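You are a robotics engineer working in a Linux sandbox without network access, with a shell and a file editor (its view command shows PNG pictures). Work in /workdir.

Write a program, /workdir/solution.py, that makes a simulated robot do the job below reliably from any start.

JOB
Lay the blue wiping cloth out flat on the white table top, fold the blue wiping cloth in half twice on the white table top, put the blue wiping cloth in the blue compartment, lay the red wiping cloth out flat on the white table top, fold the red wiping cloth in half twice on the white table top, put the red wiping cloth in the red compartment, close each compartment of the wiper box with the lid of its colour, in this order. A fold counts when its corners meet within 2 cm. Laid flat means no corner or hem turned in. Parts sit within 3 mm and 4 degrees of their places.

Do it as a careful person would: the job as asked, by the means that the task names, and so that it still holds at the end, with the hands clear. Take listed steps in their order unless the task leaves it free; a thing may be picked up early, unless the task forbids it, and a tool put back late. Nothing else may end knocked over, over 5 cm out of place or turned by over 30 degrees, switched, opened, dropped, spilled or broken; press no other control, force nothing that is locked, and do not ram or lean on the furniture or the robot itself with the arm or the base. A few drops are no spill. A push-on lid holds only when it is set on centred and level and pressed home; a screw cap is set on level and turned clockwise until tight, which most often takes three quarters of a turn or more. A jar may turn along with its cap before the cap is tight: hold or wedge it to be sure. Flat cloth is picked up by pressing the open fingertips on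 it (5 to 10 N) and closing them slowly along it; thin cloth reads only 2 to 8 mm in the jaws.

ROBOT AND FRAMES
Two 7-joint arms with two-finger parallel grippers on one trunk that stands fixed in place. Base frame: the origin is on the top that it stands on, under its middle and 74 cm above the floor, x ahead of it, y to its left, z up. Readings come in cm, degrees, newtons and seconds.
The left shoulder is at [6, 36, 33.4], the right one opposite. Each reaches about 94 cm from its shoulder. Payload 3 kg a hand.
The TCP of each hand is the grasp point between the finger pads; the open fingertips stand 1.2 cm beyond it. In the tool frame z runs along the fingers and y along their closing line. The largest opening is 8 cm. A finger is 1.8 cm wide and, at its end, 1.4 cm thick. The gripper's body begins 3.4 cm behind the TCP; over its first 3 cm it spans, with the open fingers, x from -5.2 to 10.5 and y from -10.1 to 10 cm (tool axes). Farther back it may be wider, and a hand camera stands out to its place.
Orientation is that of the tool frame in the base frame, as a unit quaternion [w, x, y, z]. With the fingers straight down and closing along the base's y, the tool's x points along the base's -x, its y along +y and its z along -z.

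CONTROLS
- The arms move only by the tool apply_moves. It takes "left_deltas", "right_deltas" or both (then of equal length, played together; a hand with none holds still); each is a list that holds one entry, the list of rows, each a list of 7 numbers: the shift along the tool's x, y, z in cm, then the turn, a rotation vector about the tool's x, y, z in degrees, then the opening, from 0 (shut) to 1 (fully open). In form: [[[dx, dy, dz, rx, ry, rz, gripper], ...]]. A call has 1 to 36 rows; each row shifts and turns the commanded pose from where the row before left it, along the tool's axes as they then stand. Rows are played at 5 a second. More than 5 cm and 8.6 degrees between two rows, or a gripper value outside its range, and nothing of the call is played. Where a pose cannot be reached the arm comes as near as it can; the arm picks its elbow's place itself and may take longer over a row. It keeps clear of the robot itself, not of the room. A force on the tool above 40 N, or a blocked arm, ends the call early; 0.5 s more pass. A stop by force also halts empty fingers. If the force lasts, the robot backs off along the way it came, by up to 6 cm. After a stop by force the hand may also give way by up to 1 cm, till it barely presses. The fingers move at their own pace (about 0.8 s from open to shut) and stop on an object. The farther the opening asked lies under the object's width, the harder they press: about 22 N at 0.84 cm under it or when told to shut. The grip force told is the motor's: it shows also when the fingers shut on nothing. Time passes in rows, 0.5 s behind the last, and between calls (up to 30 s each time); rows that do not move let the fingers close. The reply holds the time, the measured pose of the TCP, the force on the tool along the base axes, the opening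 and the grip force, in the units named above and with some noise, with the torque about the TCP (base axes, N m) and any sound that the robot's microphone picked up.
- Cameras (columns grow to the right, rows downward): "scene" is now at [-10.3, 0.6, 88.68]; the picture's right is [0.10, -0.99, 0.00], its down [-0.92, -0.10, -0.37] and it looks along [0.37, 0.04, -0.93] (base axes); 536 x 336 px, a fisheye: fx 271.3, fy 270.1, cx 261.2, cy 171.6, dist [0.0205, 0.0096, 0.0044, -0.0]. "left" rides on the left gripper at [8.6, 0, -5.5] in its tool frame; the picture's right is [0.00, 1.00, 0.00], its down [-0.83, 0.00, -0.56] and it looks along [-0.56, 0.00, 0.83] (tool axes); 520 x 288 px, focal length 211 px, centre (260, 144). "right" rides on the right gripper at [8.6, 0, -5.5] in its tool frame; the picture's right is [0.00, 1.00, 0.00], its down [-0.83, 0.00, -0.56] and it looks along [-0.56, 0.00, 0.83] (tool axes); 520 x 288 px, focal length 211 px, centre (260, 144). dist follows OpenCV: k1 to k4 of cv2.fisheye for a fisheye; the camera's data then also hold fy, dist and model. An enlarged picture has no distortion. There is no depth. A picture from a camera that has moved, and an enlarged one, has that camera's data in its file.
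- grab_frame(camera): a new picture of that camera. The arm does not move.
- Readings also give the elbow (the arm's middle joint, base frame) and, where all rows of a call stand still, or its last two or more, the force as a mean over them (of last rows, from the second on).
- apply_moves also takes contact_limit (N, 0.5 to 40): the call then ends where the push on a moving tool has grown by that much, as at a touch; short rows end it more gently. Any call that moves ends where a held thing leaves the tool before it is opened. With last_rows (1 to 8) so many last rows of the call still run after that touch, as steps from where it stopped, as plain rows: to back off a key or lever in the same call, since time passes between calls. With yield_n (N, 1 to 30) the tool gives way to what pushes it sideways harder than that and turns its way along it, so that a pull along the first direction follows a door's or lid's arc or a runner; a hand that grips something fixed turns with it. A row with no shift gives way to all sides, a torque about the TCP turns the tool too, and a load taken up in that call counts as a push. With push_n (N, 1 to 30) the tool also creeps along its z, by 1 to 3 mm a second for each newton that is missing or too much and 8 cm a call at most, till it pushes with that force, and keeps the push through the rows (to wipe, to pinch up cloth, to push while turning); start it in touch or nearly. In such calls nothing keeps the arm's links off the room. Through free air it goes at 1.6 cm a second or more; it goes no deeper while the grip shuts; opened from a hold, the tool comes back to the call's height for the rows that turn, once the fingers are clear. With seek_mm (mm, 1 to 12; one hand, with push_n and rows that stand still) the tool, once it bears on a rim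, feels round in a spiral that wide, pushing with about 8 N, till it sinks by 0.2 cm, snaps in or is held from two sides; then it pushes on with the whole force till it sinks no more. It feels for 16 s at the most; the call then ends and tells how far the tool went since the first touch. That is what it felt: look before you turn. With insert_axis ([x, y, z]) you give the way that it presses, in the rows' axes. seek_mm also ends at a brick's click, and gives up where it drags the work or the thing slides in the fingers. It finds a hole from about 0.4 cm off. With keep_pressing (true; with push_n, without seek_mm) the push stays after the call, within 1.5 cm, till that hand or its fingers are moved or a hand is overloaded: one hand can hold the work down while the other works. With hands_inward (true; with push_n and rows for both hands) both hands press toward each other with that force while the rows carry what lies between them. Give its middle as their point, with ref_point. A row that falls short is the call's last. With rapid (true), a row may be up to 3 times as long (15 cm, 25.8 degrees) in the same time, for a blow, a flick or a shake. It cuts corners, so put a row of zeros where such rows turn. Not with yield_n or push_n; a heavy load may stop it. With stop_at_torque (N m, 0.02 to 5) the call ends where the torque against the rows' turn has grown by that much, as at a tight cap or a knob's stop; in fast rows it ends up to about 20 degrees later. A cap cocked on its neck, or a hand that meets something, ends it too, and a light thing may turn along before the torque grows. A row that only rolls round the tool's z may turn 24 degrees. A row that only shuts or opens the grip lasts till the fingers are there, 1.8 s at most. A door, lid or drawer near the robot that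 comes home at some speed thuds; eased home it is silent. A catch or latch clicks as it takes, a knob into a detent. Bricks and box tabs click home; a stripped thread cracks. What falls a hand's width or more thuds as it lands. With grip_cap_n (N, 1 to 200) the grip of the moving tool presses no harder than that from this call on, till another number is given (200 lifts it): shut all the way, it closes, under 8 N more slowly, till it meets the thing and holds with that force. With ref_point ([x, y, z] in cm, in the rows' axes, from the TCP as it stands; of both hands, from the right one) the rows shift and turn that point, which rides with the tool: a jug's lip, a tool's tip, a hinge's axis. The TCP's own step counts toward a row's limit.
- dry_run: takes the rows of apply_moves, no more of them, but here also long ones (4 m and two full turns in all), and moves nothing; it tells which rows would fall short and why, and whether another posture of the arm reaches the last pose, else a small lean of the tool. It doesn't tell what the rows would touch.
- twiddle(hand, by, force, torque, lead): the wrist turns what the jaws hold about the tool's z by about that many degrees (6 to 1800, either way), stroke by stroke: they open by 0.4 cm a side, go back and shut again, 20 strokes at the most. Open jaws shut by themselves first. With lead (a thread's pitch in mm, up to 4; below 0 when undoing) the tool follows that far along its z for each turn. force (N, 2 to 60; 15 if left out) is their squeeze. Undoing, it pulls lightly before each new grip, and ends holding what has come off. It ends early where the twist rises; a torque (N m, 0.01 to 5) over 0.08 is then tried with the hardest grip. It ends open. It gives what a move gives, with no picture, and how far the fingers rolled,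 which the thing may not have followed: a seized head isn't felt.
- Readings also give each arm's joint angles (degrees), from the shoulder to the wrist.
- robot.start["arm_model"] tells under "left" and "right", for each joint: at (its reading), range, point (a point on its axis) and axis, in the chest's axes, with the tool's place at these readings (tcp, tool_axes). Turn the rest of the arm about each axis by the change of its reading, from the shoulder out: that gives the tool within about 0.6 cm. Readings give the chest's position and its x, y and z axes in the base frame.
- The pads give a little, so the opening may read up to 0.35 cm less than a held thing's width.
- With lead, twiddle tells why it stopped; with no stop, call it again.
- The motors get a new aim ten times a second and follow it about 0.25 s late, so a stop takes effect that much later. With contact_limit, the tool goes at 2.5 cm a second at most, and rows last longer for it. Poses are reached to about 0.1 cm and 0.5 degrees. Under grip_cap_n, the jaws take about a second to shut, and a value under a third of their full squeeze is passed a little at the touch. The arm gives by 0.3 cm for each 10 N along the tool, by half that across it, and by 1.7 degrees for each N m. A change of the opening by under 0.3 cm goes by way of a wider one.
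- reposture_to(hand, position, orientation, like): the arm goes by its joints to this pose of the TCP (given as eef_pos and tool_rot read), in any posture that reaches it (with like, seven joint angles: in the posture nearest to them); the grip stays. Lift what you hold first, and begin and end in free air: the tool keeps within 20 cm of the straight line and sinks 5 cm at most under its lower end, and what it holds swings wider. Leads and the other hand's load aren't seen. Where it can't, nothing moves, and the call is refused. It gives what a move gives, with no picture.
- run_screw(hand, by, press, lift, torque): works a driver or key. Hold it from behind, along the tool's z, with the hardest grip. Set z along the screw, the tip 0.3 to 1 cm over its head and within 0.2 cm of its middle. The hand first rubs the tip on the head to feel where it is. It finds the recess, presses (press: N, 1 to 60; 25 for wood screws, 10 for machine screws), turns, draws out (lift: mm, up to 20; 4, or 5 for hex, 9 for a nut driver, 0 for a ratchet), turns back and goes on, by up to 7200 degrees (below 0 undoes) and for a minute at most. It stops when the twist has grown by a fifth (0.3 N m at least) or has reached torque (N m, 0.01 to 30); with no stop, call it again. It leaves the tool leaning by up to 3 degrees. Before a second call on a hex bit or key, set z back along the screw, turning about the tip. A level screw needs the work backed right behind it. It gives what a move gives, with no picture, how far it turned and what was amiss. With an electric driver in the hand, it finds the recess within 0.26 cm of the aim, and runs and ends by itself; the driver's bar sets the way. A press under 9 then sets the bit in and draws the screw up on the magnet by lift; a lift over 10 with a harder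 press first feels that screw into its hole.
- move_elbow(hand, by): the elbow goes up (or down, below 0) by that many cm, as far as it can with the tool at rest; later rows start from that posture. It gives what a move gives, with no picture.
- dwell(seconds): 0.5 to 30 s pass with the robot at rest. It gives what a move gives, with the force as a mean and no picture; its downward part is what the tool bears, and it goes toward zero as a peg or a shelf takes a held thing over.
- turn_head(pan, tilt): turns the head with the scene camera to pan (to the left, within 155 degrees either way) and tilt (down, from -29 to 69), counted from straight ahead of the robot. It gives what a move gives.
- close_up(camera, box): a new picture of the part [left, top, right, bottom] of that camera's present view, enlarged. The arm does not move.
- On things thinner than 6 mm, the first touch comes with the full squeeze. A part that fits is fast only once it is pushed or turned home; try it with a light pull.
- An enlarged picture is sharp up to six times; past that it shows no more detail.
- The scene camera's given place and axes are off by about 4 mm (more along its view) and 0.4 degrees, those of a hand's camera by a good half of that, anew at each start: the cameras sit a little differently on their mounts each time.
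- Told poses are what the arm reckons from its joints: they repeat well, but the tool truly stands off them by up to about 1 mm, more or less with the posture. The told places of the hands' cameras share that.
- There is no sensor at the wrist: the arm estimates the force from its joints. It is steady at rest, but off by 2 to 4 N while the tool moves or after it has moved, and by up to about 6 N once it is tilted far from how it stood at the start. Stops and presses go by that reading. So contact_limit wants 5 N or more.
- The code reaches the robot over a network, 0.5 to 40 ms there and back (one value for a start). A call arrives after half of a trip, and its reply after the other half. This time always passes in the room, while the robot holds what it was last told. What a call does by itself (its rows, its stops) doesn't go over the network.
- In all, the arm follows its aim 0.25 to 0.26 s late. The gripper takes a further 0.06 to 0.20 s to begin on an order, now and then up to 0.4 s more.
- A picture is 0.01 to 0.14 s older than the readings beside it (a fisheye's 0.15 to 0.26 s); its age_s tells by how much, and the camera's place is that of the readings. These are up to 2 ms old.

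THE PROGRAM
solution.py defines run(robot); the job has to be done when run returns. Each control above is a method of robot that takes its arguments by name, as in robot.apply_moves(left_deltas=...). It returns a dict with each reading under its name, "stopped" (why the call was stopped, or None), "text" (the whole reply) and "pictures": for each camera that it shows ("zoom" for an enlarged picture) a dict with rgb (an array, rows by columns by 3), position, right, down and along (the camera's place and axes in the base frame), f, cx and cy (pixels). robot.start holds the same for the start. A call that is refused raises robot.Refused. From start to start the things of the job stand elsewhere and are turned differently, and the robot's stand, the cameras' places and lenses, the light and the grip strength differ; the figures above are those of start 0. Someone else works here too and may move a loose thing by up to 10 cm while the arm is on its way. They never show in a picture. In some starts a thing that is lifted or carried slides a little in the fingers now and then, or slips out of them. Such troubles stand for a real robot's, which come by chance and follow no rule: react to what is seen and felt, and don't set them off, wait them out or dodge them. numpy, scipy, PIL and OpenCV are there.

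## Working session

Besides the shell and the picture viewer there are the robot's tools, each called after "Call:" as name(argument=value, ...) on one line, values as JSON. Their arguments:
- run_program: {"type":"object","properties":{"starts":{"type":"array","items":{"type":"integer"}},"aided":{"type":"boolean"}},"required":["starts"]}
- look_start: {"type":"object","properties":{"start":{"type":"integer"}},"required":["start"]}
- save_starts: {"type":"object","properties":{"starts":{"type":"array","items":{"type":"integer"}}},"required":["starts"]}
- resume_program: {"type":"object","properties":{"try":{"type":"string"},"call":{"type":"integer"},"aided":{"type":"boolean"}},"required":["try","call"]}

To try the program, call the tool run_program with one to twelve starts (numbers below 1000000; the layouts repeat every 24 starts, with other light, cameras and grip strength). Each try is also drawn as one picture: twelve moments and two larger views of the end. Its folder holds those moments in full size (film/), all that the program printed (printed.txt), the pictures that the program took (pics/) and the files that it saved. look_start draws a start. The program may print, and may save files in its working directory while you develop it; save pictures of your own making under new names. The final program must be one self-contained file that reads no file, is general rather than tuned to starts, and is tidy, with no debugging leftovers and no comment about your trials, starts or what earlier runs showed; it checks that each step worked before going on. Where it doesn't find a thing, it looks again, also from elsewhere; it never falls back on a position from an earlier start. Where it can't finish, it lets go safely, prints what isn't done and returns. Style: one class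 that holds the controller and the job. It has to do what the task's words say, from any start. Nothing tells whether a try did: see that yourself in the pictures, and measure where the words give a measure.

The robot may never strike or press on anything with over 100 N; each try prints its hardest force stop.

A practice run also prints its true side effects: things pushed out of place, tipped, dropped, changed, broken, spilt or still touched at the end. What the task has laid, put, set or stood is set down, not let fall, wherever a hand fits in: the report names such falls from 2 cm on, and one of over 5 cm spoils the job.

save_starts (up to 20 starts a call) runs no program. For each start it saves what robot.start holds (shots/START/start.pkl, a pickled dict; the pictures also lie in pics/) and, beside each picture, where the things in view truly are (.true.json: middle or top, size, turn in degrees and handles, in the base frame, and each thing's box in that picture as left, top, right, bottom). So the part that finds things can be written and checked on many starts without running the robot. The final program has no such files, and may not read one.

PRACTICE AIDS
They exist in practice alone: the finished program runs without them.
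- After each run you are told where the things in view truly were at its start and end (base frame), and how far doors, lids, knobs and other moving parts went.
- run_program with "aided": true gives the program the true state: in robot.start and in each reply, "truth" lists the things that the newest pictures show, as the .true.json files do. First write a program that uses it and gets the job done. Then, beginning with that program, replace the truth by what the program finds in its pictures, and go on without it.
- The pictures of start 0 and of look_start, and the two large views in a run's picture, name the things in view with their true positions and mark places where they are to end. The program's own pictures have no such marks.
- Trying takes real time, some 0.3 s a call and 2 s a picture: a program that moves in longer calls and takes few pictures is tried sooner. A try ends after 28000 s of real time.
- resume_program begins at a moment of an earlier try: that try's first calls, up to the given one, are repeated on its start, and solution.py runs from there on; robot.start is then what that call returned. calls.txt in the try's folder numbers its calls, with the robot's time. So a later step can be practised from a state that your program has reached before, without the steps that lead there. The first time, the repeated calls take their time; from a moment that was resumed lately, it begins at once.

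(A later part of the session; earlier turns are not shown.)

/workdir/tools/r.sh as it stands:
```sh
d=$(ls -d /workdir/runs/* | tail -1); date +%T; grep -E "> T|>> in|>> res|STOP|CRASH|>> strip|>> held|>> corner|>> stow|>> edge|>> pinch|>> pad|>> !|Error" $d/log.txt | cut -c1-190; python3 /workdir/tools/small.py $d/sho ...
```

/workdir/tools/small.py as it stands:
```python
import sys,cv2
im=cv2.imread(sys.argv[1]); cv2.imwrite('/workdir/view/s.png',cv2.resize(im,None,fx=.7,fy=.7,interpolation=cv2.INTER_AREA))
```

```bash
cd /workdir && cat core.py | sed -n 420,760p
```

```text
        strip.jut = strip.end[0] + 29.6 - self.table_end
        sides = [strip.end + 26 * strip.way + side * across(strip.way) for side in (-7.25, 7.25)]
        depths = np.r_[strip.depths[(strip.border - strip.middle) @ strip.way < 12],
                       [cv2.pointPolygonTest(cloth.outline, tuple(point), True) for point in sides]]
        strip.stray = np.abs(depths).max()
        self.extents = [*strip.end, bearing(strip.way), strip.jut, depths.min(), depths.max()]
        return strip if abs(bearing(strip.way)) < 5 and 1.2 < strip.jut < 3.3 and strip.stray < 1.4 else None

    def read_pad(self, view):
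        """The top of a cloth folded twice: a square whose four white lines run on between eight more plain ones."""
        lines = [np.roll([side, along], k) for k in (0, 1) for side in (-2.5, 2.5) for along in np.linspace(-5.3, 5.3, 25)]
        insides = list(product((-4.8, -3.8, 0, 3.8, 4.8), repeat=2))
        far_from_lines = cv2.erode(view.plain, disc(1.3 * view.scale))
        for facet in view.facets:
            for middle in facet.middles:
                if (self.sample(view, far_from_lines, middle + lines @ facet.axes).mean() < 0.05
                        and self.sample(view, view.plain, middle + insides @ facet.axes).mean() > 0.9):
                    return SimpleNamespace(middle=middle, axes=facet.axes, view=view)
        return None

    def neat_pad(self, cloth):
        """The cloth as seen from straight above, if it is folded twice and its layers cover each other; else None."""
        view = self.top_view(self.look_down(cloth.middle), cloth.middle - 12, cloth.middle + 12, 10, 0.9)
        pad = self.read_cloth(view, cloth.colour) and self.read_pad(view)
        if not pad:
            return None
        pad.way = max(*pad.axes, *-pad.axes, key=lambda axis: axis @ AHEAD)
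        places = (view.outline - pad.middle) @ np.transpose([pad.way, across(pad.way)])
        pad.spine = places[:, 0].max()
        pad.jut = pad.middle[0] + pad.spine - self.table_end
        self.extents = np.r_[places.max(0), -places.min(0)]
        # What the upper half has too much at the spine, the lower half lacks at the hems.
        return pad if np.abs(places).max() < 9.0 and pad.spine < 7.2 else None

    # ------------------------------------------------------------------ handling cloth

    def grasp_pose(self, hand, xy, closing, yaw_near=None, lean=(0, 0), gap=4):
        """The pose above a pinch that closes along that line, or None where the hand cannot work."""
        yaw = nearest_turn(bearing(closing) - 90, -70 * SIDE[hand] if yaw_near is None else yaw_near, 180)
        body = max((x * heading(yaw) + y * across(heading(yaw)))[1] for x in (-10.5, 5.2) for y in (-10, 10))
        easy = self.easy_lean(hand, xy)
        if (not 19 < np.linalg.norm(xy - SHOULDER[hand]) < 76 or abs(easy @ unit(closing)) > 12
                or xy[0] > self.table_end - 2 or xy[1] + body > self.box_side):
            return None
        return pose(xy, 10, yaw, easy @ heading(yaw) * heading(yaw) + lean, gap)

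    def sight_cloth(self, hand, cloth):
        """A top view by the hand's camera, with how well it knows the cloth again and how far off from where it was seen."""
        xy = self.aim[hand][:2]
        view = self.mark_cloth(self.top_view(self.picture(hand), xy - 7, xy + 6.95, 10, cloth.height), cloth.colour)
        expected = cv2.getRectSubPix(cloth.plain.astype(np.float32), (190, 190), tuple((xy - 0.05 - cloth.low) * 10))
        blurred = [cv2.GaussianBlur(layer.astype(np.float32), (0, 0), 2.5) for layer in (expected, view.plain)]
        match = cv2.resize(cv2.matchTemplate(*blurred, cv2.TM_CCOEFF_NORMED), (255, 255), interpolation=cv2.INTER_CUBIC)
        _, view.likeness, _, place = cv2.minMaxLoc(match)
        view.shift = (127 - np.array(place)) / 50
        return view

    def line_offset(self, view, colour, spot, closing):
        """How far from the spot, along the closing line, the white line lies that runs between the fingers."""
        offsets = np.linspace(-0.9, 0.9, 37)
        points = spot + offsets[:, None] * closing + np.linspace(-0.5, 0.5, 9)[:, None, None] * across(closing)
        tints = self.sample(view, self.tint(view, colour), points).mean(0)
        return np.average(offsets, weights=np.maximum(np.median(tints) - tints, 1e-3) ** 2)

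    def true_spots(self, grasps, cloth, on_line):
        """Where the hands' cameras see the spots that were chosen in a view of the cloth; None if it has moved."""
        views = {hand: self.sight_cloth(hand, cloth) for hand in grasps}
        best = max(views.values(), key=lambda view: view.likeness)
        if best.likeness < 0.7 or min(view.likeness for view in views.values()) < 0.55:
            return None
        self.scene_shift = np.clip(self.scene_shift + 0.7 * best.shift, -3, 3)
        spots = {}
        for hand, view in views.items():
            closing = across(heading(grasps[hand][3]))
            spot = grasps[hand][:2] + best.shift + (view.likeness > 0.9) * (view.shift - best.shift) @ closing * closing
            spots[hand] = spot + (on_line and self.line_offset(view, cloth.colour, spot, closing)) * closing
        return spots

    def pinch(self, grasps, cloth=None, thickness=0.0, force=8, slowly=False):
        """Press the open fingertips on the cloth and shut them; with a view of it, check and trim the aim first."""
        if not self.travel(grasps):
            return False
        spots = self.true_spots(grasps, cloth, slowly) if cloth else {hand: grasp[:2] for hand, grasp in grasps.items()}
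        if not spots:
            return False
        hover = TOUCH + thickness + 0.8
        self.move({hand: [pose(xy, hover + 2), pose(z=hover)] for hand, xy in spots.items()}, step=3, hold=1)
        self.press(spots, TOUCH + thickness, force)
        self.shut(grasps, slowly)
        self.move({hand: [pose(z=self.position(hand)[2] + 1.5, gap=0)] for hand in grasps})
        return self.holding(grasps)

    def press(self, spots, height, force):
        """Lower hands that hover over these spots to that height, and on until each bears with about that force."""
        def load(hand):
            give = self.position(hand)[2] - self.aim[hand][2]
            return (give / GIVE + self.state[hand + "_wrist_force"][2]) / 2

        for hand in spots:
            self.aim[hand][:3] = self.position(hand) - (0, 0, GIVE * max(0, self.state[hand + "_wrist_force"][2] - 4))
        wanted = {hand: force + np.clip(load(hand), -2, 2) for hand in spots}
        steps = {hand: self.aim[hand][2] - height if load(hand) < 5 else 0 for hand in spots}
        for _ in range(6):
            self.move({hand: [pose(xy, max(0.8, self.aim[hand][2] - steps[hand]))] for hand, xy in spots.items()}, step=0.3)
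            steps = {hand: (wanted[hand] - load(hand)) * GIVE * 1.2 for hand in spots}
            if all(abs(step) < 0.08 for step in steps.values()):
                break

    def shut(self, hands, slowly):
        """Shut the jaws, and ease off where that presses too hard. Rows at rest wait for the fingers, which is slower."""
        def strokes():
            return int(max(0, *map(self.width, hands)) / 0.65) + 1

        changes = {hand: pose((0, 0), 0 if slowly else 0.03, 0, (0, 0), -self.aim[hand][6]) for hand in hands}
        paths = {hand: self.aim[hand] + np.linspace(0, change, strokes() + 1) for hand, change in changes.items()}
        for _ in range(7):
            if self.move({hand: path[-strokes():] for hand, path in paths.items()}):
                break
            for path in paths.values():
                path[:, 2] += 0.05

    def holding(self, hands):
        return all(self.width(hand) > EMPTY for hand in hands)

    def let_go(self):
        """Set whatever the hands still hold down on the work place, and open them."""
        shut = [hand for hand in HANDS if self.aim[hand][6] < 1]
        if not shut:
            return
        if any(self.holding([hand]) and self.aim[hand][2] > 7 for hand in shut):
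            shift = (self.table_end - 20, self.lane) - np.mean([self.aim[hand][:2] for hand in shut], 0)
            self.move({hand: [pose(self.aim[hand][:2] + shift), pose(z=5)] for hand in shut}, step=3)
        self.move({hand: [pose(gap=6), pose(z=max(self.aim[hand][2], 10))] for hand in shut})

    def lead_pair(self, stations, splay=0, **options):
        """Lead both hands, as far apart as they are, through poses of their middle; at a yaw of 0 they stand abreast."""
        apart = self.aim["left"][:2] - self.aim["right"][:2]
        half = np.linalg.norm(apart) / 2 - 0.05
        paths = {hand: [] for hand in HANDS}
        for station, hand in product(stations, HANDS):
            outward = SIDE[hand] * across(heading(station[3]))
            yaw = self.aim[hand][3] + station[3] - bearing(-across(apart))
            paths[hand].append(pose(station[:2] + half * outward, station[2], yaw, station[4:6] + splay * outward, station[6]))
        return self.move(paths, **options)

    def carry_pair(self, goal, splay=0):
        """Lift what both hands hold and carry it, evenly taut, to that pose of their middle."""
        start = (self.aim["left"] + self.aim["right"]) / 2
        start[3] = bearing(across(self.aim["right"][:2] - self.aim["left"][:2]))
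        stations = np.linspace(start, goal, 7)
        stations[:, :2] = start[:2] + np.linspace(0, 1, 7)[:, None] ** 1.5 * (goal - start)[:2]
        stations[:, 2] = np.interp(range(7), [0, 4], [start[2], goal[2]])
        return self.lead_pair(stations[1:], splay, hold=3) and self.holding(HANDS)

    def release_pair(self, station, way, splay):
        """Open both hands and move them on, so that the rear fingers stroke the pinched edge flat; then lift them."""
        self.held_edge = way
        lean = min(0, 1.5 * station[4:6] @ way) * way
        stations = [pose(station[:2] + ahead * way, station[2] + rise, station[3], lean + share * (station[4:6] - lean), 3.2)
                    for ahead, rise, share in ((0.5, 0, 1), (3, -0.2, 0.4), (6, -0.3, 0), (5, 5, 0), (-8, 8, 0))]
        return self.lead_pair(stations[:3], splay, step=1.3) and self.lead_pair(stations[3:], splay)

    def draw_in(self, length, y, onward, splay=0):
        """Let that length of cloth hang just past the table's far edge and draw it in: the edge wipes its hems out."""
        edge = np.array([self.table_end, y])
        above = pose(edge + 4 * AHEAD, length + 3.5, 0, (-10, 0), 0)
        ramp = ((4, 0.65 * length), (-0.1 * length, 0.4 * length), (-0.5 * length, 2.6 + 0.08 * length))
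        stations = [pose(edge + x * AHEAD, z, 0, (-20, 0), 0) for x, z in ramp] + onward
        if self.carry_pair(above, splay) and self.lead_pair(stations, splay, step=2.5) and self.holding(HANDS):
            return True
        # Whichever hand still has the cloth must haul all of it up, or it would slide off the table.
        inward = (self.table_end - 20 - (self.aim["left"][0] + self.aim["right"][0]) / 2) * AHEAD
        self.move({hand: [pose(self.aim[hand][:2] + inward, 36, lean=SIDE[hand] * splay * LEFT)] for hand in HANDS}, step=3)
        return False

    def spread(self, length, height, y, splay=0):
        """Lay out the cloth that both hands hold. Near the trunk the wrists have to lean away from it."""
        end = pose((self.table_end - length - 4, y), height, 0, (np.interp(length, [13, 27], [-20, 8]), 0), 0)
        return self.draw_in(length, y, [end], splay) and self.release_pair(end, -AHEAD, splay)

    @staticmethod
    def arm_room(right, left):
        """How near either hand comes to the line from the other shoulder to its hand."""
        shares = np.linspace(0, 1, 40)[:, None]
        return min(np.linalg.norm(SHOULDER[hand] + shares * (own - SHOULDER[hand]) - other, axis=1).min()
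                   for hand, own, other in (("right", right, left), ("left", left, right)))

    def hem_plan(self, hem):
        """Pinches for both hands on a hem, as clear of its ends as there is room; None if there is too little."""
        outs, alongs = hem.places.T
        for inset in (4.7, 3.5, 2.3):
            ends = [np.argmin(np.abs(alongs - end) - 0.2 * outs) for end in (alongs.min() + inset, alongs.max() - inset)]
            spots = [hem.middle + (min(outs[end], 2.3 if hem.free else 7) - 0.9) * hem.outward
                     + alongs[end] * across(hem.outward) for end in ends]
            right, left = max(spots, spots[::-1], key=lambda pair: self.arm_room(*pair))
            room, along = self.arm_room(right, left), unit(left - right)
            splay = np.clip(2 * (21 - room), 0, 15)
            yaw = nearest_turn(bearing(along), 90, 360)
            grasps = {hand: self.grasp_pose(hand, xy, hem.outward, yaw - 90 - 90 * SIDE[hand], SIDE[hand] * splay * along)
                      for hand, xy in zip(HANDS, (right, left))}
            needed = 12 if along[1] > 0.5 and right[0] + left[0] > 72 else 13.8
            if room > needed and all(grasp is not None for grasp in grasps.values()):
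                worth = np.ptp(alongs) + hem.squares + 2 * hem.free + 2 * along[1] - 6 * hem.outward @ self.held_edge
                return SimpleNamespace(grasps=grasps, splay=splay, worth=worth)
        return None

    def tip_grasp(self, hand, cloth, origin, least=0):
        """A pinch behind the tip that lies farthest from the origin, by choice a sharp and flat one; or None."""
        choices = []
        for tip in cv2.convexHull(cv2.approxPolyDP(cloth.outline, 1.0, True))[:, 0]:
            ring = tip + 4 * heading(np.arange(0, 360, 5)).T
            covered = ring[self.sample(cloth, cloth.mask, ring) > 0]
            if len(covered) < 6:
                continue
            inward = unit(covered.mean(0) - tip)
            spot = tip + 3.2 * inward
            # Cloth rises between the fingers best when they close along its weave.
            weave = [axis for facet in cloth.facets for axis in facet.axes
                     if np.linalg.norm(facet.middles - spot, axis=1).min() < 2]
            closing = max(weave, key=lambda axis: abs(axis @ across(inward)), default=across(inward))
            grasp = self.grasp_pose(hand, spot, closing, self.outward_yaw(hand, inward))
            if grasp is not None and np.linalg.norm(spot - origin) > least:
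                worth = np.linalg.norm(tip - origin) + 4 * bool(weave) - 0.12 * max(18, len(covered))
                choices.append((worth + 2 * self.chance.random(), grasp))
        return max(choices, key=lambda choice: choice[0], default=(0, None))[1]

    @staticmethod
    def outward_yaw(hand, inward):
        """The yaw that has the hand's camera over the tip of the cloth, as far as the wrist turns."""
        return -SIDE[hand] * np.clip(nearest_turn(-SIDE[hand] * bearing(inward), 70, 360), 20, 120)

    def pinch_tip(self, hand, cloth, origin, least=0):
        """Pinch a tip of the cloth, and try it again with wider jaws if they come up empty."""
        grasp = self.tip_grasp(hand, cloth, origin, least)
        return grasp is not None and any(self.pinch({hand: np.r_[grasp[:6], gap]}, thickness=0.2) for gap in (4, 5.5))

    def open_up(self, cloth):
        """Trail the cloth out from one of its tips; unless that frees a hem, spread it between this tip and its tail."""
        if not self.pinch_tip("right", cloth, cloth.middle + 3 * self.held_edge):
            return False
        end = np.array([self.table_end - 16, self.lane - 25])
        trail = [pose(end + before * LEFT, height) for before, height in TRAIL]
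        hang = [pose(np.maximum(self.aim["right"][:2], (44, -np.inf)), 20, lean=(0, 0)),
                pose(end + 25 * LEFT, 43, 90), pose(trail[0][:2], 41)]
        if not (self.move({"right": hang}, step=4, hold=4) and self.move({"right": trail}, step=3.5)):
            return False
        self.held_edge = -LEFT
        cloth = self.find_cloth(cloth.colour)
        if not cloth or any(hem.free > 2 and self.hem_plan(hem) for hem in self.hems(cloth)):
            return True
        if not self.pinch_tip("left", cloth, end, 15):
            return False
        apart = np.linalg.norm(self.aim["left"][:2] - end)
        return self.spread(np.interp(apart, [25, 35], [27, 21]), 2.8, self.lane + 1)

    def stroke(self, cloth):
        """Stroke outward over each place where the edge of a nearly flat cloth is turned in."""
        square, done = self.rectangle(cloth, (6, 6)), []
        for depth, point in sorted(zip(square.depths, square.border), key=lambda entry: entry[0]):
            if depth > -1.2 or any(np.linalg.norm(point - other) < 8 for other in done):
                continue
            done.append(point)
            outward = unit(point - square.middle)
            hand = min(HANDS, key=lambda hand: abs(np.linalg.norm(point - SHOULDER[hand]) - 50))
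            start = self.grasp_pose(hand, point - min(16, 5 - 2 * depth) * outward, across(outward), gap=0)
            if start is not None and self.travel({hand: start}):
                self.move({hand: [pose(z=TOUCH + 1)]})
                self.move({hand: [pose(z=TOUCH + 0.2), pose(point + outward), pose(z=3)]}, step=0.8)
            self.park()
        return bool(done)

    def corner_stands_up(self, cloth):
        """Look from beyond it at the far right corner, which both folds leave on top with nothing to weigh it down."""
        square = self.rectangle(cloth, (6, 6))
        corner = max(square.border, key=lambda point: point @ (AHEAD - LEFT))
        outward = unit(corner - square.middle)
        self.move({"right": self.arc("right", pose(corner + 7 * outward, 15, bearing(-outward), (0, 0), 8), 15)}, hold=2)
        seen = self.read_cloth(self.top_view(self.picture("right"), corner - 12, corner + 12, 10), cloth.colour)
        if not seen or not seen.facets:
            return False
        inner = corner - 10.25 * outward
        inner = min(seen.facets[0].middles, key=lambda middle: np.linalg.norm(middle - inner))
        self.shortfall = 10.25 - ((seen.outline - inner) @ outward).max()
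        return self.shortfall > 1.7

    def clear_work_place(self, colour, cloth):
        """Set the other cloth aside if it is in the way and there is room; tell whether anything was tried."""
        outline = self.rough_outline(colour)
        aside = np.array([self.table_end - 17, self.lane - 42])
        if outline is None or not ((outline[:, 0] > 18) & (outline[:, 1] > self.lane - 26)).any():
            return False
        if cloth.outline[:, 1].min() < self.lane - 31 or cloth.middle[1] < self.lane - 12:
            return False
        spot = outline.mean(0)
        spot = SHOULDER["right"] + unit(spot - SHOULDER["right"]) * max(21, np.linalg.norm(spot - SHOULDER["right"]))
        if self.pinch({"right": self.grasp_pose("right", spot, across(spot - SHOULDER["right"]), 40, gap=7)}, thickness=0.4, force=3):
            via = SHOULDER["right"] + 24 * AHEAD
            self.move({"right": [pose(z=12), pose(via, 14, 0, self.easy_lean("right", via) * 1.2),
                                 pose(aside + 4 * AHEAD, 14, lean=(0, 0)), pose(aside, 5)]})
        return True

    def smooth(self, cloth, afresh, misses):
        """Spread the cloth from a hem, by choice the one across from the last; else open it up."""
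        plans = list(filter(None, map(self.hem_plan, self.hems(cloth))))
        if not plans or afresh:
            return self.open_up(cloth)
        plan = max(plans, key=lambda plan: plan.worth + (5 + 10 * misses) * self.chance.random())
        return self.pinch(plan.grasps, cloth) and self.spread(27, 2.4, self.lane + 3.5, plan.splay)

    def fold_once(self, cloth):
        """Lift the flat cloth by both ends of its middle line and lay the two hanging halves down together."""
        square = self.rectangle(cloth, (6, 6))
        crease = max(*square.axes, *-square.axes, key=lambda axis: axis @ LEFT)
        grasps = {hand: self.grasp_pose(hand, square.middle + 13.2 * SIDE[hand] * crease, across(crease),
                                        bearing(crease) - 90 - 90 * SIDE[hand], gap=3.8) for hand in HANDS}
        edge = np.array([self.table_end, self.lane + 6])
        swing = [pose(edge + (x, y) + 13.2 * (across(heading(yaw)) - LEFT), 2.6, yaw, -lean * heading(yaw), 0)
                 for x, y, yaw, lean in SWING]
        return (all(grasp is not None for grasp in grasps.values()) and self.pinch(grasps, cloth, slowly=True)
                and self.draw_in(13, edge[1], swing) and self.release_pair(swing[-1], -LEFT, 0))

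    def scoop(self, y):
        """The poses that bring the outer finger up from under cloth that juts out past the table, and shut the jaws."""
        lean, stations = 38, []
        for *tip, gap in SCOOP:
            x, z = tip + 1.15 * heading(90 - lean) - gap / 2 * heading(-lean)
            stations.append(pose((self.table_end + x, y), z, 0, (lean, 0), gap))
        return stations

    def strip_bounds(self, colour, middle):
        """Least and greatest x and y of the left half of the strip round that point, seen from the left hand."""
        view = self.top_view(self.picture("left"), middle - (6, -2), middle + (6, 12), 10, 0.4)
        outlines = self.outlines(view, self.mark_cloth(view, colour).mask, 8)
        return np.percentile(outlines[0], (10, 90), axis=0) if outlines else np.full((2, 2), np.inf)

    def fold_again(self, strip, colour):
        """Scoop up both layers of the end that juts out past the table, and lay it onto the other end."""
        splay, edge = 16, np.array([self.table_end, (strip.end + 28 * strip.way)[1]])
        self.travel({hand: pose(edge + 6.2 * SIDE[hand] * LEFT, 10, -90 * SIDE[hand], splay * SIDE[hand] * LEFT, 8)
                     for hand in HANDS})
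        far_end = self.strip_bounds(colour, edge - 2 * AHEAD)[1] - 7.4 * LEFT
```

```bash
cd /workdir && cat core.py | sed -n 760,1070p
```

```text
        far_end = self.strip_bounds(colour, edge - 2 * AHEAD)[1] - 7.4 * LEFT
        if np.abs(far_end - edge - 1.7 * AHEAD).max() > 1.2:
            return False
        edge[1] = far_end[1]
        scoop = self.scoop(edge[1])
        page = [pose(edge + x * AHEAD, z, 0, (lean, 0), 0) for x, z, lean in PAGE]
        if not (self.lead_pair(scoop[:2], splay, step=2) and self.lead_pair(scoop[2:], splay, step=0.4, hold=2)
                and self.holding(HANDS) and self.lead_pair(page, splay, step=2)):
            return False
        end = self.strip_bounds(colour, edge - 17 * AHEAD).diagonal() - 7.4 * LEFT
        if np.abs(end - edge + 17 * AHEAD).max() > 4:
            return False
        # A strip that is askew in the jaws lies askew, and its held end is turned as far the other way.
        way = unit((-27, end[1] - edge[1]))
        lay = [pose(end - short * way - 7.4 * way[1] * AHEAD, z, 2 * bearing(-way), 22 * way, 0) for short, z in ((4, 6.5), (2.3, 3))]
        return self.lead_pair(lay, splay, step=2) and self.release_pair(lay[-1] + pose((0, 0), 0.5, 0, (0, 0), 0), way, splay)

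    def push_to_edge(self, pad):
        """Push the folded cloth by its creased side, slantwise, until its spine juts out past the table."""
        def behind(middle, way, gap, z):
            return pose(middle - 1.8 * way - (8.3 + gap) * across(way), z, bearing(way) - 90, (0, 0), 7)

        goal = np.array([pad.middle[0] + JUT - pad.jut, self.lane + 16])
        return (self.travel({"left": behind(pad.middle, pad.way, 2, 10)})
                and self.move({"left": [pose(z=TOUCH + 1)]}, step=3)
                and self.move({"left": [pose(z=TOUCH), behind(pad.middle, pad.way, 0, TOUCH), behind(goal, AHEAD, 0, TOUCH),
                                        behind(goal, AHEAD, 1, TOUCH), pose(z=3)]}, step=0.6))

    def stow(self, pad):
        """Scoop the folded cloth up by its spine and draw it, always borne from below, over the wall into its compartment."""
        seat = self.find_seat(pad.view.colour)
        if not seat:
            return False
        aside = 0.8 * np.linalg.norm(self.easy_lean("left", seat.middle))      # the lean that the wrist needs at the end
        scoop = self.scoop(pad.middle[1]) + pose((0, 0), 0, -90 - aside / 3, -aside * LEFT, 0)
        scoop[:, 2] = np.maximum(scoop[:, 2], 0.5)
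        if not (self.travel({"left": np.r_[scoop[0, :2], 10, scoop[0, 3:]]}) and self.move({"left": scoop[:2]}, step=2)
                and self.move({"left": scoop[2:]}, step=0.4, hold=2) and self.holding(["left"])):
            return False
        way = across(heading(seat.angle))
        turn = [pose(pad.middle + 3.5 * heading(yaw + 90) - 5 * share, 4.5, yaw, aside * heading(yaw) + 15 * heading(yaw + 90))
                for share, yaw in np.linspace((0, -90), (1, seat.angle), 5)]
        lay = [pose(seat.middle + ahead * way, z, lean=aside * heading(seat.angle)) for ahead, z in STOW_LAY]
        return (self.move({"left": turn + lay}, step=1.6)
                and self.move({"left": [pose(gap=3), pose(seat.middle + 4 * way, 6), pose(z=12)]}, step=1.5))

    def lies_stowed(self, colour):
        """Whether the folded cloth lies clear of the walls of its compartment, with no hem slipped out from under it."""
        camera = self.look_down(self.seats[colour].middle)
        seat = self.read_seat(camera, self.seats[colour])
        if not seat:
            return False
        view = self.top_view(camera, seat.middle - 11, seat.middle + 11, 10, 1.3)
        pad = self.read_cloth(view, colour) and self.read_pad(view)
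        if not pad:
            return False
        walls = np.transpose([heading(seat.angle), heading(seat.angle + 90)])
        bright = view.image.min(2)
        white = np.argwhere((bright > 1.95 * np.median(bright[view.plain > 0])).T) / view.scale + view.low
        from_wall = OPENING / 2 - np.abs((white - seat.middle) @ walls).max(1)
        white = white[(from_wall > -0.6) & (np.abs(from_wall - 0.3) > 0.35)]       # the foot of the walls is pale too
        corners = pad.middle + 7.5 * (WAYS + np.roll(WAYS, 1, 0)) @ pad.axes
        self.extents = [np.percentile(np.abs((white - pad.middle) @ pad.axes.T), 99.95), np.abs((corners - seat.middle) @ walls).max()]
        return self.extents[0] < 9.3 and self.extents[1] < OPENING / 2 + 1.3

    def fetch_back(self, colour):
        """Lift a cloth that has come undone out of its compartment and bring it back to the work place."""
        seat = self.seats[colour]
        lean = np.linalg.norm(self.easy_lean("left", seat.middle))
        spot = seat.middle - 2 * self.chance.random() * LEFT
        grasp = pose(spot, 12, seat.angle - 40, 1.2 * lean * heading(seat.angle - 40), 6)
        if self.pinch({"left": grasp}, thickness=0.5 + lean / 100):
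            self.move({"left": [pose(z=15), pose(spot + 8 * AHEAD, 40, lean=(20, 0)),
                                pose((self.table_end - 20, self.lane), lean=(0, 0))]}, step=2.5)

    # ------------------------------------------------------------------ box and lids

    def fit_square(self, view, layer, middle, angle, side, edges=(0, 90, 180, 270)):
        """Settle a square onto the edges where a layer falls off outward; None unless they are all there."""
        turns, alongs = (grid.ravel() for grid in np.meshgrid(edges, np.linspace(-7, 7, 11), indexing="ij"))
        for reach in (2.5, 1.0, 0.5):
            outward, sideways = heading(angle + turns).T, heading(angle + turns + 90).T
            depths = np.arange(-reach, reach, 0.025)
            points = middle + (side / 2 + depths[:, None, None]) * outward + alongs[:, None] * sideways
            profiles = np.mean([self.sample(view, layer, points + slide * sideways) for slide in np.arange(-0.6, 0.7, 0.1)], 0)
            falls = profiles[:-8] - profiles[8:]
            offsets = depths[falls.argmax(0) + 4]
            effects = np.c_[outward, -np.radians(alongs), np.full(len(turns), 0.5)]
            change = np.zeros(4)
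            for tolerance in (2, 1, 0.5, 0.25, 0.12, 0.06, 0.06):
                weights = 1 / np.hypot(tolerance, offsets - effects @ change)
                change = np.linalg.lstsq(effects * weights[:, None], offsets * weights, rcond=None)[0]
            middle, angle, side = middle + change[:2], angle + change[2], side + change[3]
        seen = (np.abs(offsets - effects @ change) < 0.2) & (falls.max(0) > 0.04)
        seen = seen.reshape(len(edges), -1).mean(1).min()
        return SimpleNamespace(middle=middle, angle=angle, side=side, seen=seen) if seen > 0.5 else None

    def look_down(self, xy, z=21, yaw=0):
        """A picture of the left hand's camera from straight above that point."""
        self.move({"left": self.arc("left", pose(xy + 4 * heading(yaw), z, yaw, 34 * heading(yaw), 8), 15)}, hold=2)
        return self.picture("left")

    def read_seat(self, camera, guess):
        """The opening of a compartment, which is darker than its rim."""
        view = self.top_view(camera, guess.middle - 14, guess.middle + 14, 20, RIM)
        seat = self.fit_square(view, -view.image.min(2), guess.middle, guess.angle, OPENING)
        return seat if seat and abs(seat.side - OPENING) < 0.6 else None

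    def squares_in_sight(self, camera, colour, height):
        """Rough places of the squares of that colour: a lid, turned as its dark handle is, or a compartment."""
        view = self.top_view(camera, (0, self.lane + 10), (self.table_end + 10, self.lane + 100), 5, height)
        bright, tint = view.image.max(2), self.tint(view, colour)
        centre = (np.argwhere(disc(51)) - 25) / 5
        squares = []
        for outline in self.outlines(view, self.painted(view, colour, 0.15), 150):
            middle, sides, angle = cv2.minAreaRect(outline)
            levels = self.sample(view, bright, middle + centre)
            handle = centre[(levels < 0.8 * np.median(levels)) & (self.sample(view, tint, middle + centre) < 0.12)]
            has_handle = len(handle) > 80
            bar = bearing(np.linalg.eigh(np.cov(handle.T))[1][:, 1]) if has_handle else 0
            if 16 < min(sides) and max(sides) < 25:
                squares.append(SimpleNamespace(middle=np.array(middle), angle=nearest_turn(angle, bar, 90),
                                               side=np.mean(sides), has_handle=has_handle))
        return squares

    def search(self, colour, has_handle):
        """Look over the box and what lies beside it, from one place after the other."""
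        for x, y in ((36, 24), (28, 38), (46, 36), (36, 8)):
            camera = self.look_down(np.array([x, self.box_side + y]), 38)
            yield from (square for square in self.squares_in_sight(camera, colour, 1) if square.has_handle == has_handle)

    def find_seat(self, colour):
        """The exact place of an open compartment, or None."""
        for guess in chain([self.seats[colour]], self.search(colour, False)):
            seat = self.read_seat(self.look_down(guess.middle), guess)
            if seat:
                self.seats[colour] = seat
                return seat
        return None

    def calibrate(self):
        """See one compartment from opposite turns of the hand: what differs is the error of its camera."""
        for hand in HANDS:
            self.centre_camera(hand)
        seat = self.find_seat("blue")
        cameras = [self.look_down(seat.middle, yaw=yaw) for yaw in (90, -90)] if seat else []
        seen = [self.read_seat(camera, seat) for camera in cameras]
        if seen and all(seen):
            error = (seen[1].middle - seen[0].middle) / 2
            nearer = (cameras[0]["position"][2] - RIM) * (1 - 2 * OPENING / (seen[0].side + seen[1].side))
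            self.hand_errors["left"] += [error @ cameras[0]["right"][:2], error @ cameras[0]["down"][:2], nearer]

    def measure_edge(self):
        """Find the far edge of the table from close by; that also tells how far off the scene camera saw it."""
        rough = np.array([self.table_end, self.lane + 20])
        self.table_end = self.far_edge(self.look_down(rough - 3 * AHEAD), rough - (5, 15), rough + (5, 15), 20)
        self.scene_shift[0] = self.table_end - rough[0]

    def read_lid(self, camera, colour, guess, height, edges=(0, 90, 180, 270)):
        """The exact place of a lid, with the height of its plate from how large it looks."""
        view = self.top_view(camera, guess.middle - 15, guess.middle + 15, 20, height)
        chroma = view.image[..., 2 * (colour == "blue")] - view.image[..., 1]
        lid = self.fit_square(view, chroma, guess.middle, guess.angle, guess.side, edges)
        if lid:
            place = camera["position"] + (np.r_[lid.middle, height] - camera["position"]) * LID / lid.side
            lid.middle, lid.top, lid.colour = place[:2], place[2], colour
        return lid

    def find_lid(self, colour, near=None):
        """A lid as seen from straight above it, or None."""
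        for guess in chain(filter(None, [near]), self.search(colour, True)):
            above = guess.middle
            for _ in range(3):
                camera = self.look_down(above)
                lids = [square for square in self.squares_in_sight(camera, colour, 3) if square.has_handle]
                if not lids:
                    break
                lid = self.read_lid(camera, colour, lids[0], 3)
                if lid and np.linalg.norm(lid.middle - above) < 3:
                    return lid
                above = lids[0].middle
        return None

    @staticmethod
    def lid_grip(place, top, gap):
        """The pose on the handle of a lid at that place; the wrist leans along the handle, away from the shoulder."""
        yaw = nearest_turn(place.angle, bearing(place.middle - SHOULDER["left"]) - 5, 180)
        return pose(place.middle, top + 1.95, yaw, 28 * heading(yaw), gap)

    def held_lid(self, colour):
        """Where the lid in the hand is, by the three edges that the hand's camera sees; None if it is not there."""
        aim = self.aim["left"]
        guess = SimpleNamespace(middle=aim[:2], angle=aim[3], side=LID)
        if not 1 < self.width("left") < 2.5:
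            return None
        return self.read_lid(self.picture("left"), colour, guess, aim[2] - 1.95, edges=(90, 180, 270))

    def move_lid(self, lid, place, top):
        """Take a lid by its handle, trim it over that place, press it down there lightly and let it go."""
        if (self.travel({"left": self.lid_grip(lid, lid.top + 5, 5)}, 15)
                and self.move({"left": [self.lid_grip(lid, lid.top, 5)]}, step=2, contact_limit=12)
                and self.move({"left": [pose(gap=0)]}) and self.held_lid(lid.colour)):
            self.move({"left": self.arc("left", self.lid_grip(place, RIM + 4, 0), RIM + 6.5)}, step=2.5)
            self.move({"left": [self.lid_grip(place, top + 2, 0)]}, step=1.5, hold=1, contact_limit=12)
            held = self.held_lid(lid.colour)
            trim = place.middle - held.middle if held else 0
            self.move({"left": [pose(place.middle + trim, top + 3.4), pose(z=top + 1.55)]}, step=0.25, contact_limit=10)
        self.move({"left": [pose(gap=5), pose(), pose(z=15)]}, step=2.5)

    def close(self, colour):
        """Set the lid on its compartment until it is seen to sit there, centred and home."""
        for _ in range(9):
            lid = self.find_lid(colour, self.lids.get(colour))
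            if not lid:
                return False
            if lid.top < 3:
                self.lid_rests.setdefault(colour, lid)
                place, top = self.find_seat(colour), SEATED
                lid = self.find_lid(colour, lid)
            elif np.linalg.norm(lid.middle - self.seats[colour].middle) < 0.25 and abs(lid.top - SEATED) < 0.25:
                return True
            else:           # it sits badly and hides its seat, so it goes back to the table first
                place, top = self.lid_rests.get(colour), LID_TOP
            if not lid or not place:
                return False
            self.move_lid(lid, place, top)
            self.lids[colour] = place
        return False

    # ------------------------------------------------------------------ the job

    def put_away(self, colour, other):
        """Look at the cloth and take the step that its shape calls for, until it lies in its compartment."""
        misses = clearings = turn_overs = 0
        areas = []                              # how much of the table the cloth covered before each smoothing
        folds, stroked = self.folds0, False       # a shape counts as folded only if the steps before have led to it
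        self.held_edge = LEFT
        for _ in range(self.rounds):
            self.park()
            cloth = self.find_cloth(colour)
            if not cloth:
                if misses > 4:
                    return False
                self.fetch_back(colour)
                misses, folds = misses + 1, 0
                continue
            if other and clearings < 4 and self.clear_work_place(other, cloth):
                clearings += 1
                continue
            stuck = misses % 4 == 3
            flat = not stuck and self.fits(cloth, (6, 6), 1.75 if stroked else 1.35, 2.0)
            stroked = not flat and not stroked and self.fits(cloth, (6, 6), 2.3, 2.0) and self.stroke(cloth)
            if stroked:
                continue
            if flat and turn_overs < 2 and self.corner_stands_up(cloth):
                flat, turn_overs = False, turn_overs + 1
            pad = folds == 2 and not stuck and cloth.area < 280 and self.neat_pad(cloth)
            strip = folds and not stuck and self.jutting_strip(cloth)
            if pad and pad.jut < JUT - 1:
                worked = self.push_to_edge(pad)
            elif pad:
                worked = self.stow(pad)
                if worked and self.lies_stowed(colour):
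                    return True
            elif strip:
                worked, folds = self.fold_again(strip, colour), 2
            elif flat:
                worked, folds = self.fold_once(cloth), 1
            else:
                self.park()
                areas = [cloth.area] if folds else areas + [cloth.area]
                if len(areas) > 4 and max(areas[-4:]) < areas[-5] + 60:
                    stuck, areas = True, []
                worked, folds = self.smooth(cloth, stuck, misses % 4), 0
            misses = 0 if worked else misses + 1
        return False

    def get_ready(self):
        """Clear the view, find the box and true up the hand cameras."""
        self.park()
        for pan in (0, 25, -15, 45):
            self.call("turn_head", pan=pan, tilt=58)
            if self.survey():
                self.calibrate()
                self.measure_edge()
                return True
        return False

    def run(self):
        steps = [("find the wiper box", self.get_ready),
                 ("flatten, fold and put away the blue cloth", self.put_away, "blue", "red"),
                 ("flatten, fold and put away the red cloth", self.put_away, "red", None),
                 ("close the blue compartment", self.close, "blue"),
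                 ("close the red compartment", self.close, "red"),
                 ("see that the blue lid still sits", self.close, "blue")]
        try:
            while steps and steps[0][1](*steps[0][2:]):
                steps.pop(0)
        except self.robot.Refused as refusal:
            print("The robot refused a move:", refusal)
        self.park()
        for name, *_ in steps:
            print("Not done:", name)


def run(robot):
    WiperJob(robot).run()
```

```bash
cd /workdir && cat dev.py; bash tools/r.sh
```

```text
import time, pickle, os, traceback
def R(x, n=1):
    return str(np.round(np.asarray(x, float), n).tolist()).replace(' ', '')
class Dev(WiperJob):
    rounds = 40; cap = 1e9; folds0 = 0; extents = shortfall = 0; neck = 1.8; lead = 3; stowing = False; stop_at_hang = False; beyond = 0.3; bite = 6.2; bites = None; gap2 = 8; reach2 = 6.1; accept = False; variants = None
    def __init__(s, robot):
        s.lf = open('log.txt', 'w'); s.t0 = time.time(); s.n = 0; s.k = 0; s.truth = {}
        if 'left_eef_pos' not in robot.start: robot.start.update(robot.dwell(seconds=0.5))
        super().__init__(robot)
    def go(s, f=None, **k):
        s.__dict__.update(k)
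        try: (f or Dev.run)(s)
        except TimeoutError: pass
        except Exception: s.log('>> ev CRASH'); s.log(traceback.format_exc()); print('crash')
    def log(s, *a): print('[%d %.0f|%.0f]' % (s.k, s.state['time_s'], time.time() - s.t0), *a, file=s.lf, flush=True)
    def call(s, control, **a):
        s.k += 1
        if s.state['time_s'] > s.cap: raise TimeoutError
        try: r = super().call(control, **a)
        except s.robot.Refused as e: s.log('>> REFUSED', control, e); raise
        if isinstance(r.get('truth'), list): s.truth.update({t['name']: t for t in r['truth']})
        if control in ('apply_moves', 'reposture_to'):
            for h in HANDS:
                if h + '_deltas' in a or a.get('hand') == h:
                    s.log(control[:3], h[0], R(r[h + '_eef_pos'], 2), 'F', R(r[h + '_wrist_force'], 0), 'w', r[h + '_gripper_width'], 'q', R(r[h + '_joint angles'], 0).replace('.0', ''))
            if r['stopped']: s.log('>> STOP', r['stopped'][:90])
            for l in r['text'].split('\n'):
                if 'reach' in l or 'sound' in l or 'heard' in l: s.log('>> !', l[:200])
        return r
    def tru(s, colour):
        t = s.truth.get(colour + ' wiping cloth')
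        if not t: return ''
        c = np.array(t['own_corners']); d = np.sort(np.linalg.norm(c[:, None] - c, axis=2), 1)
        return 'open %.2f top %.1f pair %.1f all %.1f %s' % (t['lies_open'], t['top_z'], d[:, 1].max(), d.max(), R(c))
    def save(s, view, name, marks=()):
        im = np.clip(view.image * 190, 0, 255).astype(np.uint8)
        for p, c in marks: cv2.circle(im, tuple(int(v) for v in (np.asarray(p)[:2] - view.low) * view.scale), 4, c, -1)
        s.n += 1; cv2.imwrite('v%02d_%s.png' % (s.n, name), im.transpose(1, 0, 2)[::-1, ::-1, ::-1])
    def find_cloth(s, colour):
        c = super().find_cloth(colour)
        if c:
            t = s.truth.get(colour + ' wiping cloth')
            s.save(c, 'c%d' % s.k, [(m, (0, 255, 0)) for f in c.facets for m in f.middles] + [(p, (255, 0, 255)) for p in (t['own_corners'] if t else [])])
            q = [(k, s.rectangle(c, k)) for k in ((6, 6), (3, 3))]
            s.log('>> see v%02d' % s.n, 'area %.0f' % c.area, [len(f.cells) for f in c.facets], *['%s lack %.1f exc %.1f' % (k, r.lack, r.excess) for k, r in q if r], s.tru(colour))
        return c
    def sight_cloth(s, hand, cloth):
        r = super().sight_cloth(hand, cloth); s.log('> shift', hand, R(r.shift, 2), '%.2f' % r.likeness); return r
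    def line_offset(s, *a):
        r = super().line_offset(*a); s.log('> line %.2f' % r); return r
    def pinch(s, grasps, *a, **k):
        r = super().pinch(grasps, *a, **k); s.log('>> pinch', r, *['%s %s w%.2f' % (h[0], R(g[[0, 1, 3]], 0).replace('.0', ''), s.width(h)) for h, g in grasps.items()]); s.stowing and s.shot(['left']); return r
    def survey(s):
        r = super().survey(); s.log('> survey' if r else '> NO survey', s.seats and s.box_side, s.table_end); return r
    def tt(s, n):
        t = s.truth.get(n); return '%s %s yaw %s tilt %s' % (n, R(t.get('centre', t.get('top'))), t['yaw'], t.get('tilt')) if t else ''
    def read_seat(s, camera, guess):
        r = super().read_seat(camera, guess); s.log('>> seat', r and R([*r.middle, r.angle, r.side], 2), s.tt('wiper box')); return r
    def read_lid(s, camera, colour, *a, **k):
        r = super().read_lid(camera, colour, *a, **k); s.log('>> lid', r and R([*r.middle, r.angle, r.top], 2), s.tt(colour + ' lid'), s.tt('wiper box')); return r
    def calibrate(s):
        super().calibrate(); s.log('>> calib', R(list(s.hand_errors.values()), 2))
    def lies_stowed(s, colour):
        s.extents = 0; r = super().lies_stowed(colour)
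        s.save(s.top_view(s.state['pictures']['left'], s.seats[colour].middle - 13, s.seats[colour].middle + 13, 10, 1.2), 'box%d' % s.k); s.log('>> inbox', r, R(s.extents), s.tru(colour))
        return r or s.accept
    def stroke(s, q): s.log('>> stroke'); return super().stroke(q)
    def fetch_back(s, c): s.log('>> fetch'); return super().fetch_back(c)
    folding = None; layers = 0
    def corners(s): return np.array(s.truth[s.folding + ' wiping cloth']['own_corners'])
    def fold_once(s, c): s.log('>> fold1'); s.colour = c.colour; return super().fold_once(c)
    def jutting_strip(s, c):
        s.extents = 0; r = super().jutting_strip(c); s.colour = c.colour
        if s.extents != 0: s.log('>> strip', bool(r), R(s.extents), s.tru(c.colour))
        return r
    def fold_again(s, *q):
        v = {k: np.random.default_rng().choice(c) for k, c in (s.variants or {}).items()}; s.__dict__.update(v)
        s.log('>> fold2', *v.values()); s.folding = s.colour
        try: return super().fold_again(*q)
        finally: s.folding = None
    def lead_pair(s, st, *a, **k):
        r = super().lead_pair(st, *a, **k)
        if s.folding and st[-1][6] == 0: s.log('>> held', s.width('right'), s.width('left'), s.tru(s.folding)); s.shot(HANDS)
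        return r
    def strip_bounds(s, c, e):
        r = super().strip_bounds(c, e); s.log('>> corner', r is not None and R(r, 2), R(e), s.tru(c)); return r
    def measure_edge(s): super().measure_edge(); s.log('>> edge %.2f %.2f' % (s.table_end, s.scene_shift[0]))
    filming = False; shots = ()
    def shot(s, hands, box=[185, 148, 335, 288]):
        if not s.filming: return
        s.shots += tuple(cv2.resize(s.call('close_up', camera=h, box=box)['pictures']['zoom']['rgb'], (225, 210), interpolation=cv2.INTER_AREA) for h in hands)
        L = list(s.shots) + [s.shots[0] * 0] * (-len(s.shots) % 6)
        cv2.imwrite('shots.png', (255 * (np.vstack([np.hstack(L[i:i + 6]) for i in range(0, len(L), 6)])[:, :, ::-1] / 255) ** .6).astype(np.uint8))
    def stow(s, pad):
        s.stowing = True
        try: return super().stow(pad)
        finally: s.stowing = False
    def move(s, paths, *a, **k):
        if not s.stowing or k.get('step') not in (0.4, 1.6, 1.5): return super().move(paths, *a, **k)
        p = paths['left']; cuts = [0, 5, 6, 8, 10, 11, 99] if s.filming and k['step'] == 1.6 else [0, 2, 99] if s.filming and k['step'] == 1.5 else [0, 99]
        for i, j in zip(cuts, cuts[1:]):
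            if not len(p[i:j]): break
            r = super().move({'left': p[i:j]}, *a, **k); s.log('>> stow', r, s.width('left'), s.tru(s.colour)); s.shot(['left'], [110, 48, 410, 288])
            if not r: break
        return r
    def neat_pad(s, c):
        s.extents = 0; r = super().neat_pad(c); s.save(s.top_view(s.state['pictures']['left'], c.middle - 12, c.middle + 12, 10, 0.9), 'pad%d' % s.k)
        s.log('>> pad', bool(r), R(s.extents), s.tru(c.colour))
        if not r and s.accept and np.max(s.extents) < 11 and np.max(s.extents) > 0: return s.last_pad
        return r
    def read_pad(s, v): s.last_pad = super().read_pad(v); return s.last_pad
    def corner_stands_up(s, c):
        s.shortfall = -9; r = super().corner_stands_up(c); t = s.truth.get(c.colour + ' wiping cloth')
        s.log('>> ev cor%.1f' % s.shortfall + ('(%.1f)' % max(t['own_corners'], key=lambda p: p[0] - p[1])[2] if t else '')); return r
    def clear_work_place(s, *a):
        r = super().clear_work_place(*a)
        if r: s.log('>> ev clr')
        return r
    def move_lid(s, lid, *a): s.log('>> ev lid'); return super().move_lid(lid, *a)
    def close(s, c):
        r = super().close(c); s.log('>> ev %s%s@%.0f' % (c, 'OK' if r else 'FAIL', s.state['time_s'])); return r
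class Exp(Dev):
    def shot(s, hands, box=None):
        s.shots += tuple(cv2.resize(s.call('close_up', camera=h, box=box)['pictures']['zoom']['rgb'], (400, 267), interpolation=cv2.INTER_AREA) for h in hands)
        L = list(s.shots) + [s.shots[0] * 0] * (-len(s.shots) % 4)
        cv2.imwrite('shots.png', (255 * (np.vstack([np.hstack(L[i:i + 4]) for i in range(0, len(L), 4)])[:, :, ::-1] / 255) ** 0.6).astype(np.uint8))
def f(s):
    s.table_end = 62.0; c = SimpleNamespace(middle=np.array([53, -5.]), colour='blue')
    pad = s.neat_pad(c)
    for off, gap, z, d in ((1.8, 3.5, 1.27, (1.5, 5)), (1.8, 5, 1.27, (1.5, 5)), (1.8, 7, 1.27, (1.5, 5)), (1.8, 3.5, 1.5, (1.5, 5))):
        B = lambda m, w, g, z: pose(m - off * w - (8.3 + g) * across(w), z, bearing(w) - 90, (0, 0), gap)
        s.travel({'left': B(pad.middle, pad.way, 2, 10)}); s.move({'left': [B(pad.middle, pad.way, 2, 2.4)]})
        s.move({'left': [pose(z=z), B(pad.middle, pad.way, 0, z), B(pad.middle + np.array(d) / 3, AHEAD, 0, z)]}, step=0.6); s.shot(['left'], [110, 88, 410, 288])
        s.move({'left': [B(pad.middle + d, AHEAD, 0, z)]}, step=0.6); s.shot(['left'], [110, 88, 410, 288]); p = s.position('left')
        s.move({'left': [B(pad.middle + d, AHEAD, 1, z), pose(z=3)]}, step=0.6)
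        c.middle = pad.middle + d; pad = s.neat_pad(c); s.log('> T', gap, p[2], R(pad.middle - c.middle), R(bearing(pad.way)))
def run(robot):
    Exp(robot).go(f, accept=True)
04:07:47
[2 349|2] >> pad True [6.6,7.3,8.8,8.1] open 0.27 top 2.2 pair 9.2 all 9.9 [[45.3,-8.6,0.4],[46.0,1.3,0.4],[44.6,1.2,0.1],[44.9,0.6,0.5]]
[11 363|27] >> pad True [6.5,7.3,8.8,8.1] open 0.26 top 2.3 pair 9.1 all 9.9 [[46.8,-3.8,0.4],[47.5,6.1,0.4],[46.1,5.9,0.1],[46.4,5.3,0.5]]
[11 363|27] > T 3.5 1.34 [0.1,-0.0] -0.4
[20 378|60] >> pad True [6.6,7.2,8.8,8.0] open 0.27 top 2.3 pair 9.1 all 9.8 [[48.3,1.3,0.4],[48.9,11.1,0.4],[47.5,11.0,0.1],[47.8,10.4,0.5]]
[20 378|60] > T 5 1.25 [0.0,0.1] 0.4
[29 393|92] >> pad True [6.6,7.3,8.8,7.9] open 0.27 top 2.3 pair 9.1 all 9.8 [[49.8,6.4,0.4],[50.4,16.2,0.4],[49.0,16.1,0.1],[49.3,15.5,0.5]]
[29 393|92] > T 7 1.28 [0.0,0.0] 0.7
[38 407|132] >> pad True [6.5,7.2,8.8,8.0] open 0.26 top 2.3 pair 9.3 all 9.6 [[50.5,9.5,0.4],[50.3,19.1,0.4],[48.9,18.8,0.1],[49.8,18.8,0.7]]
[38 407|132] > T 3.5 1.51 [-0.9,-1.3] 3.4
```

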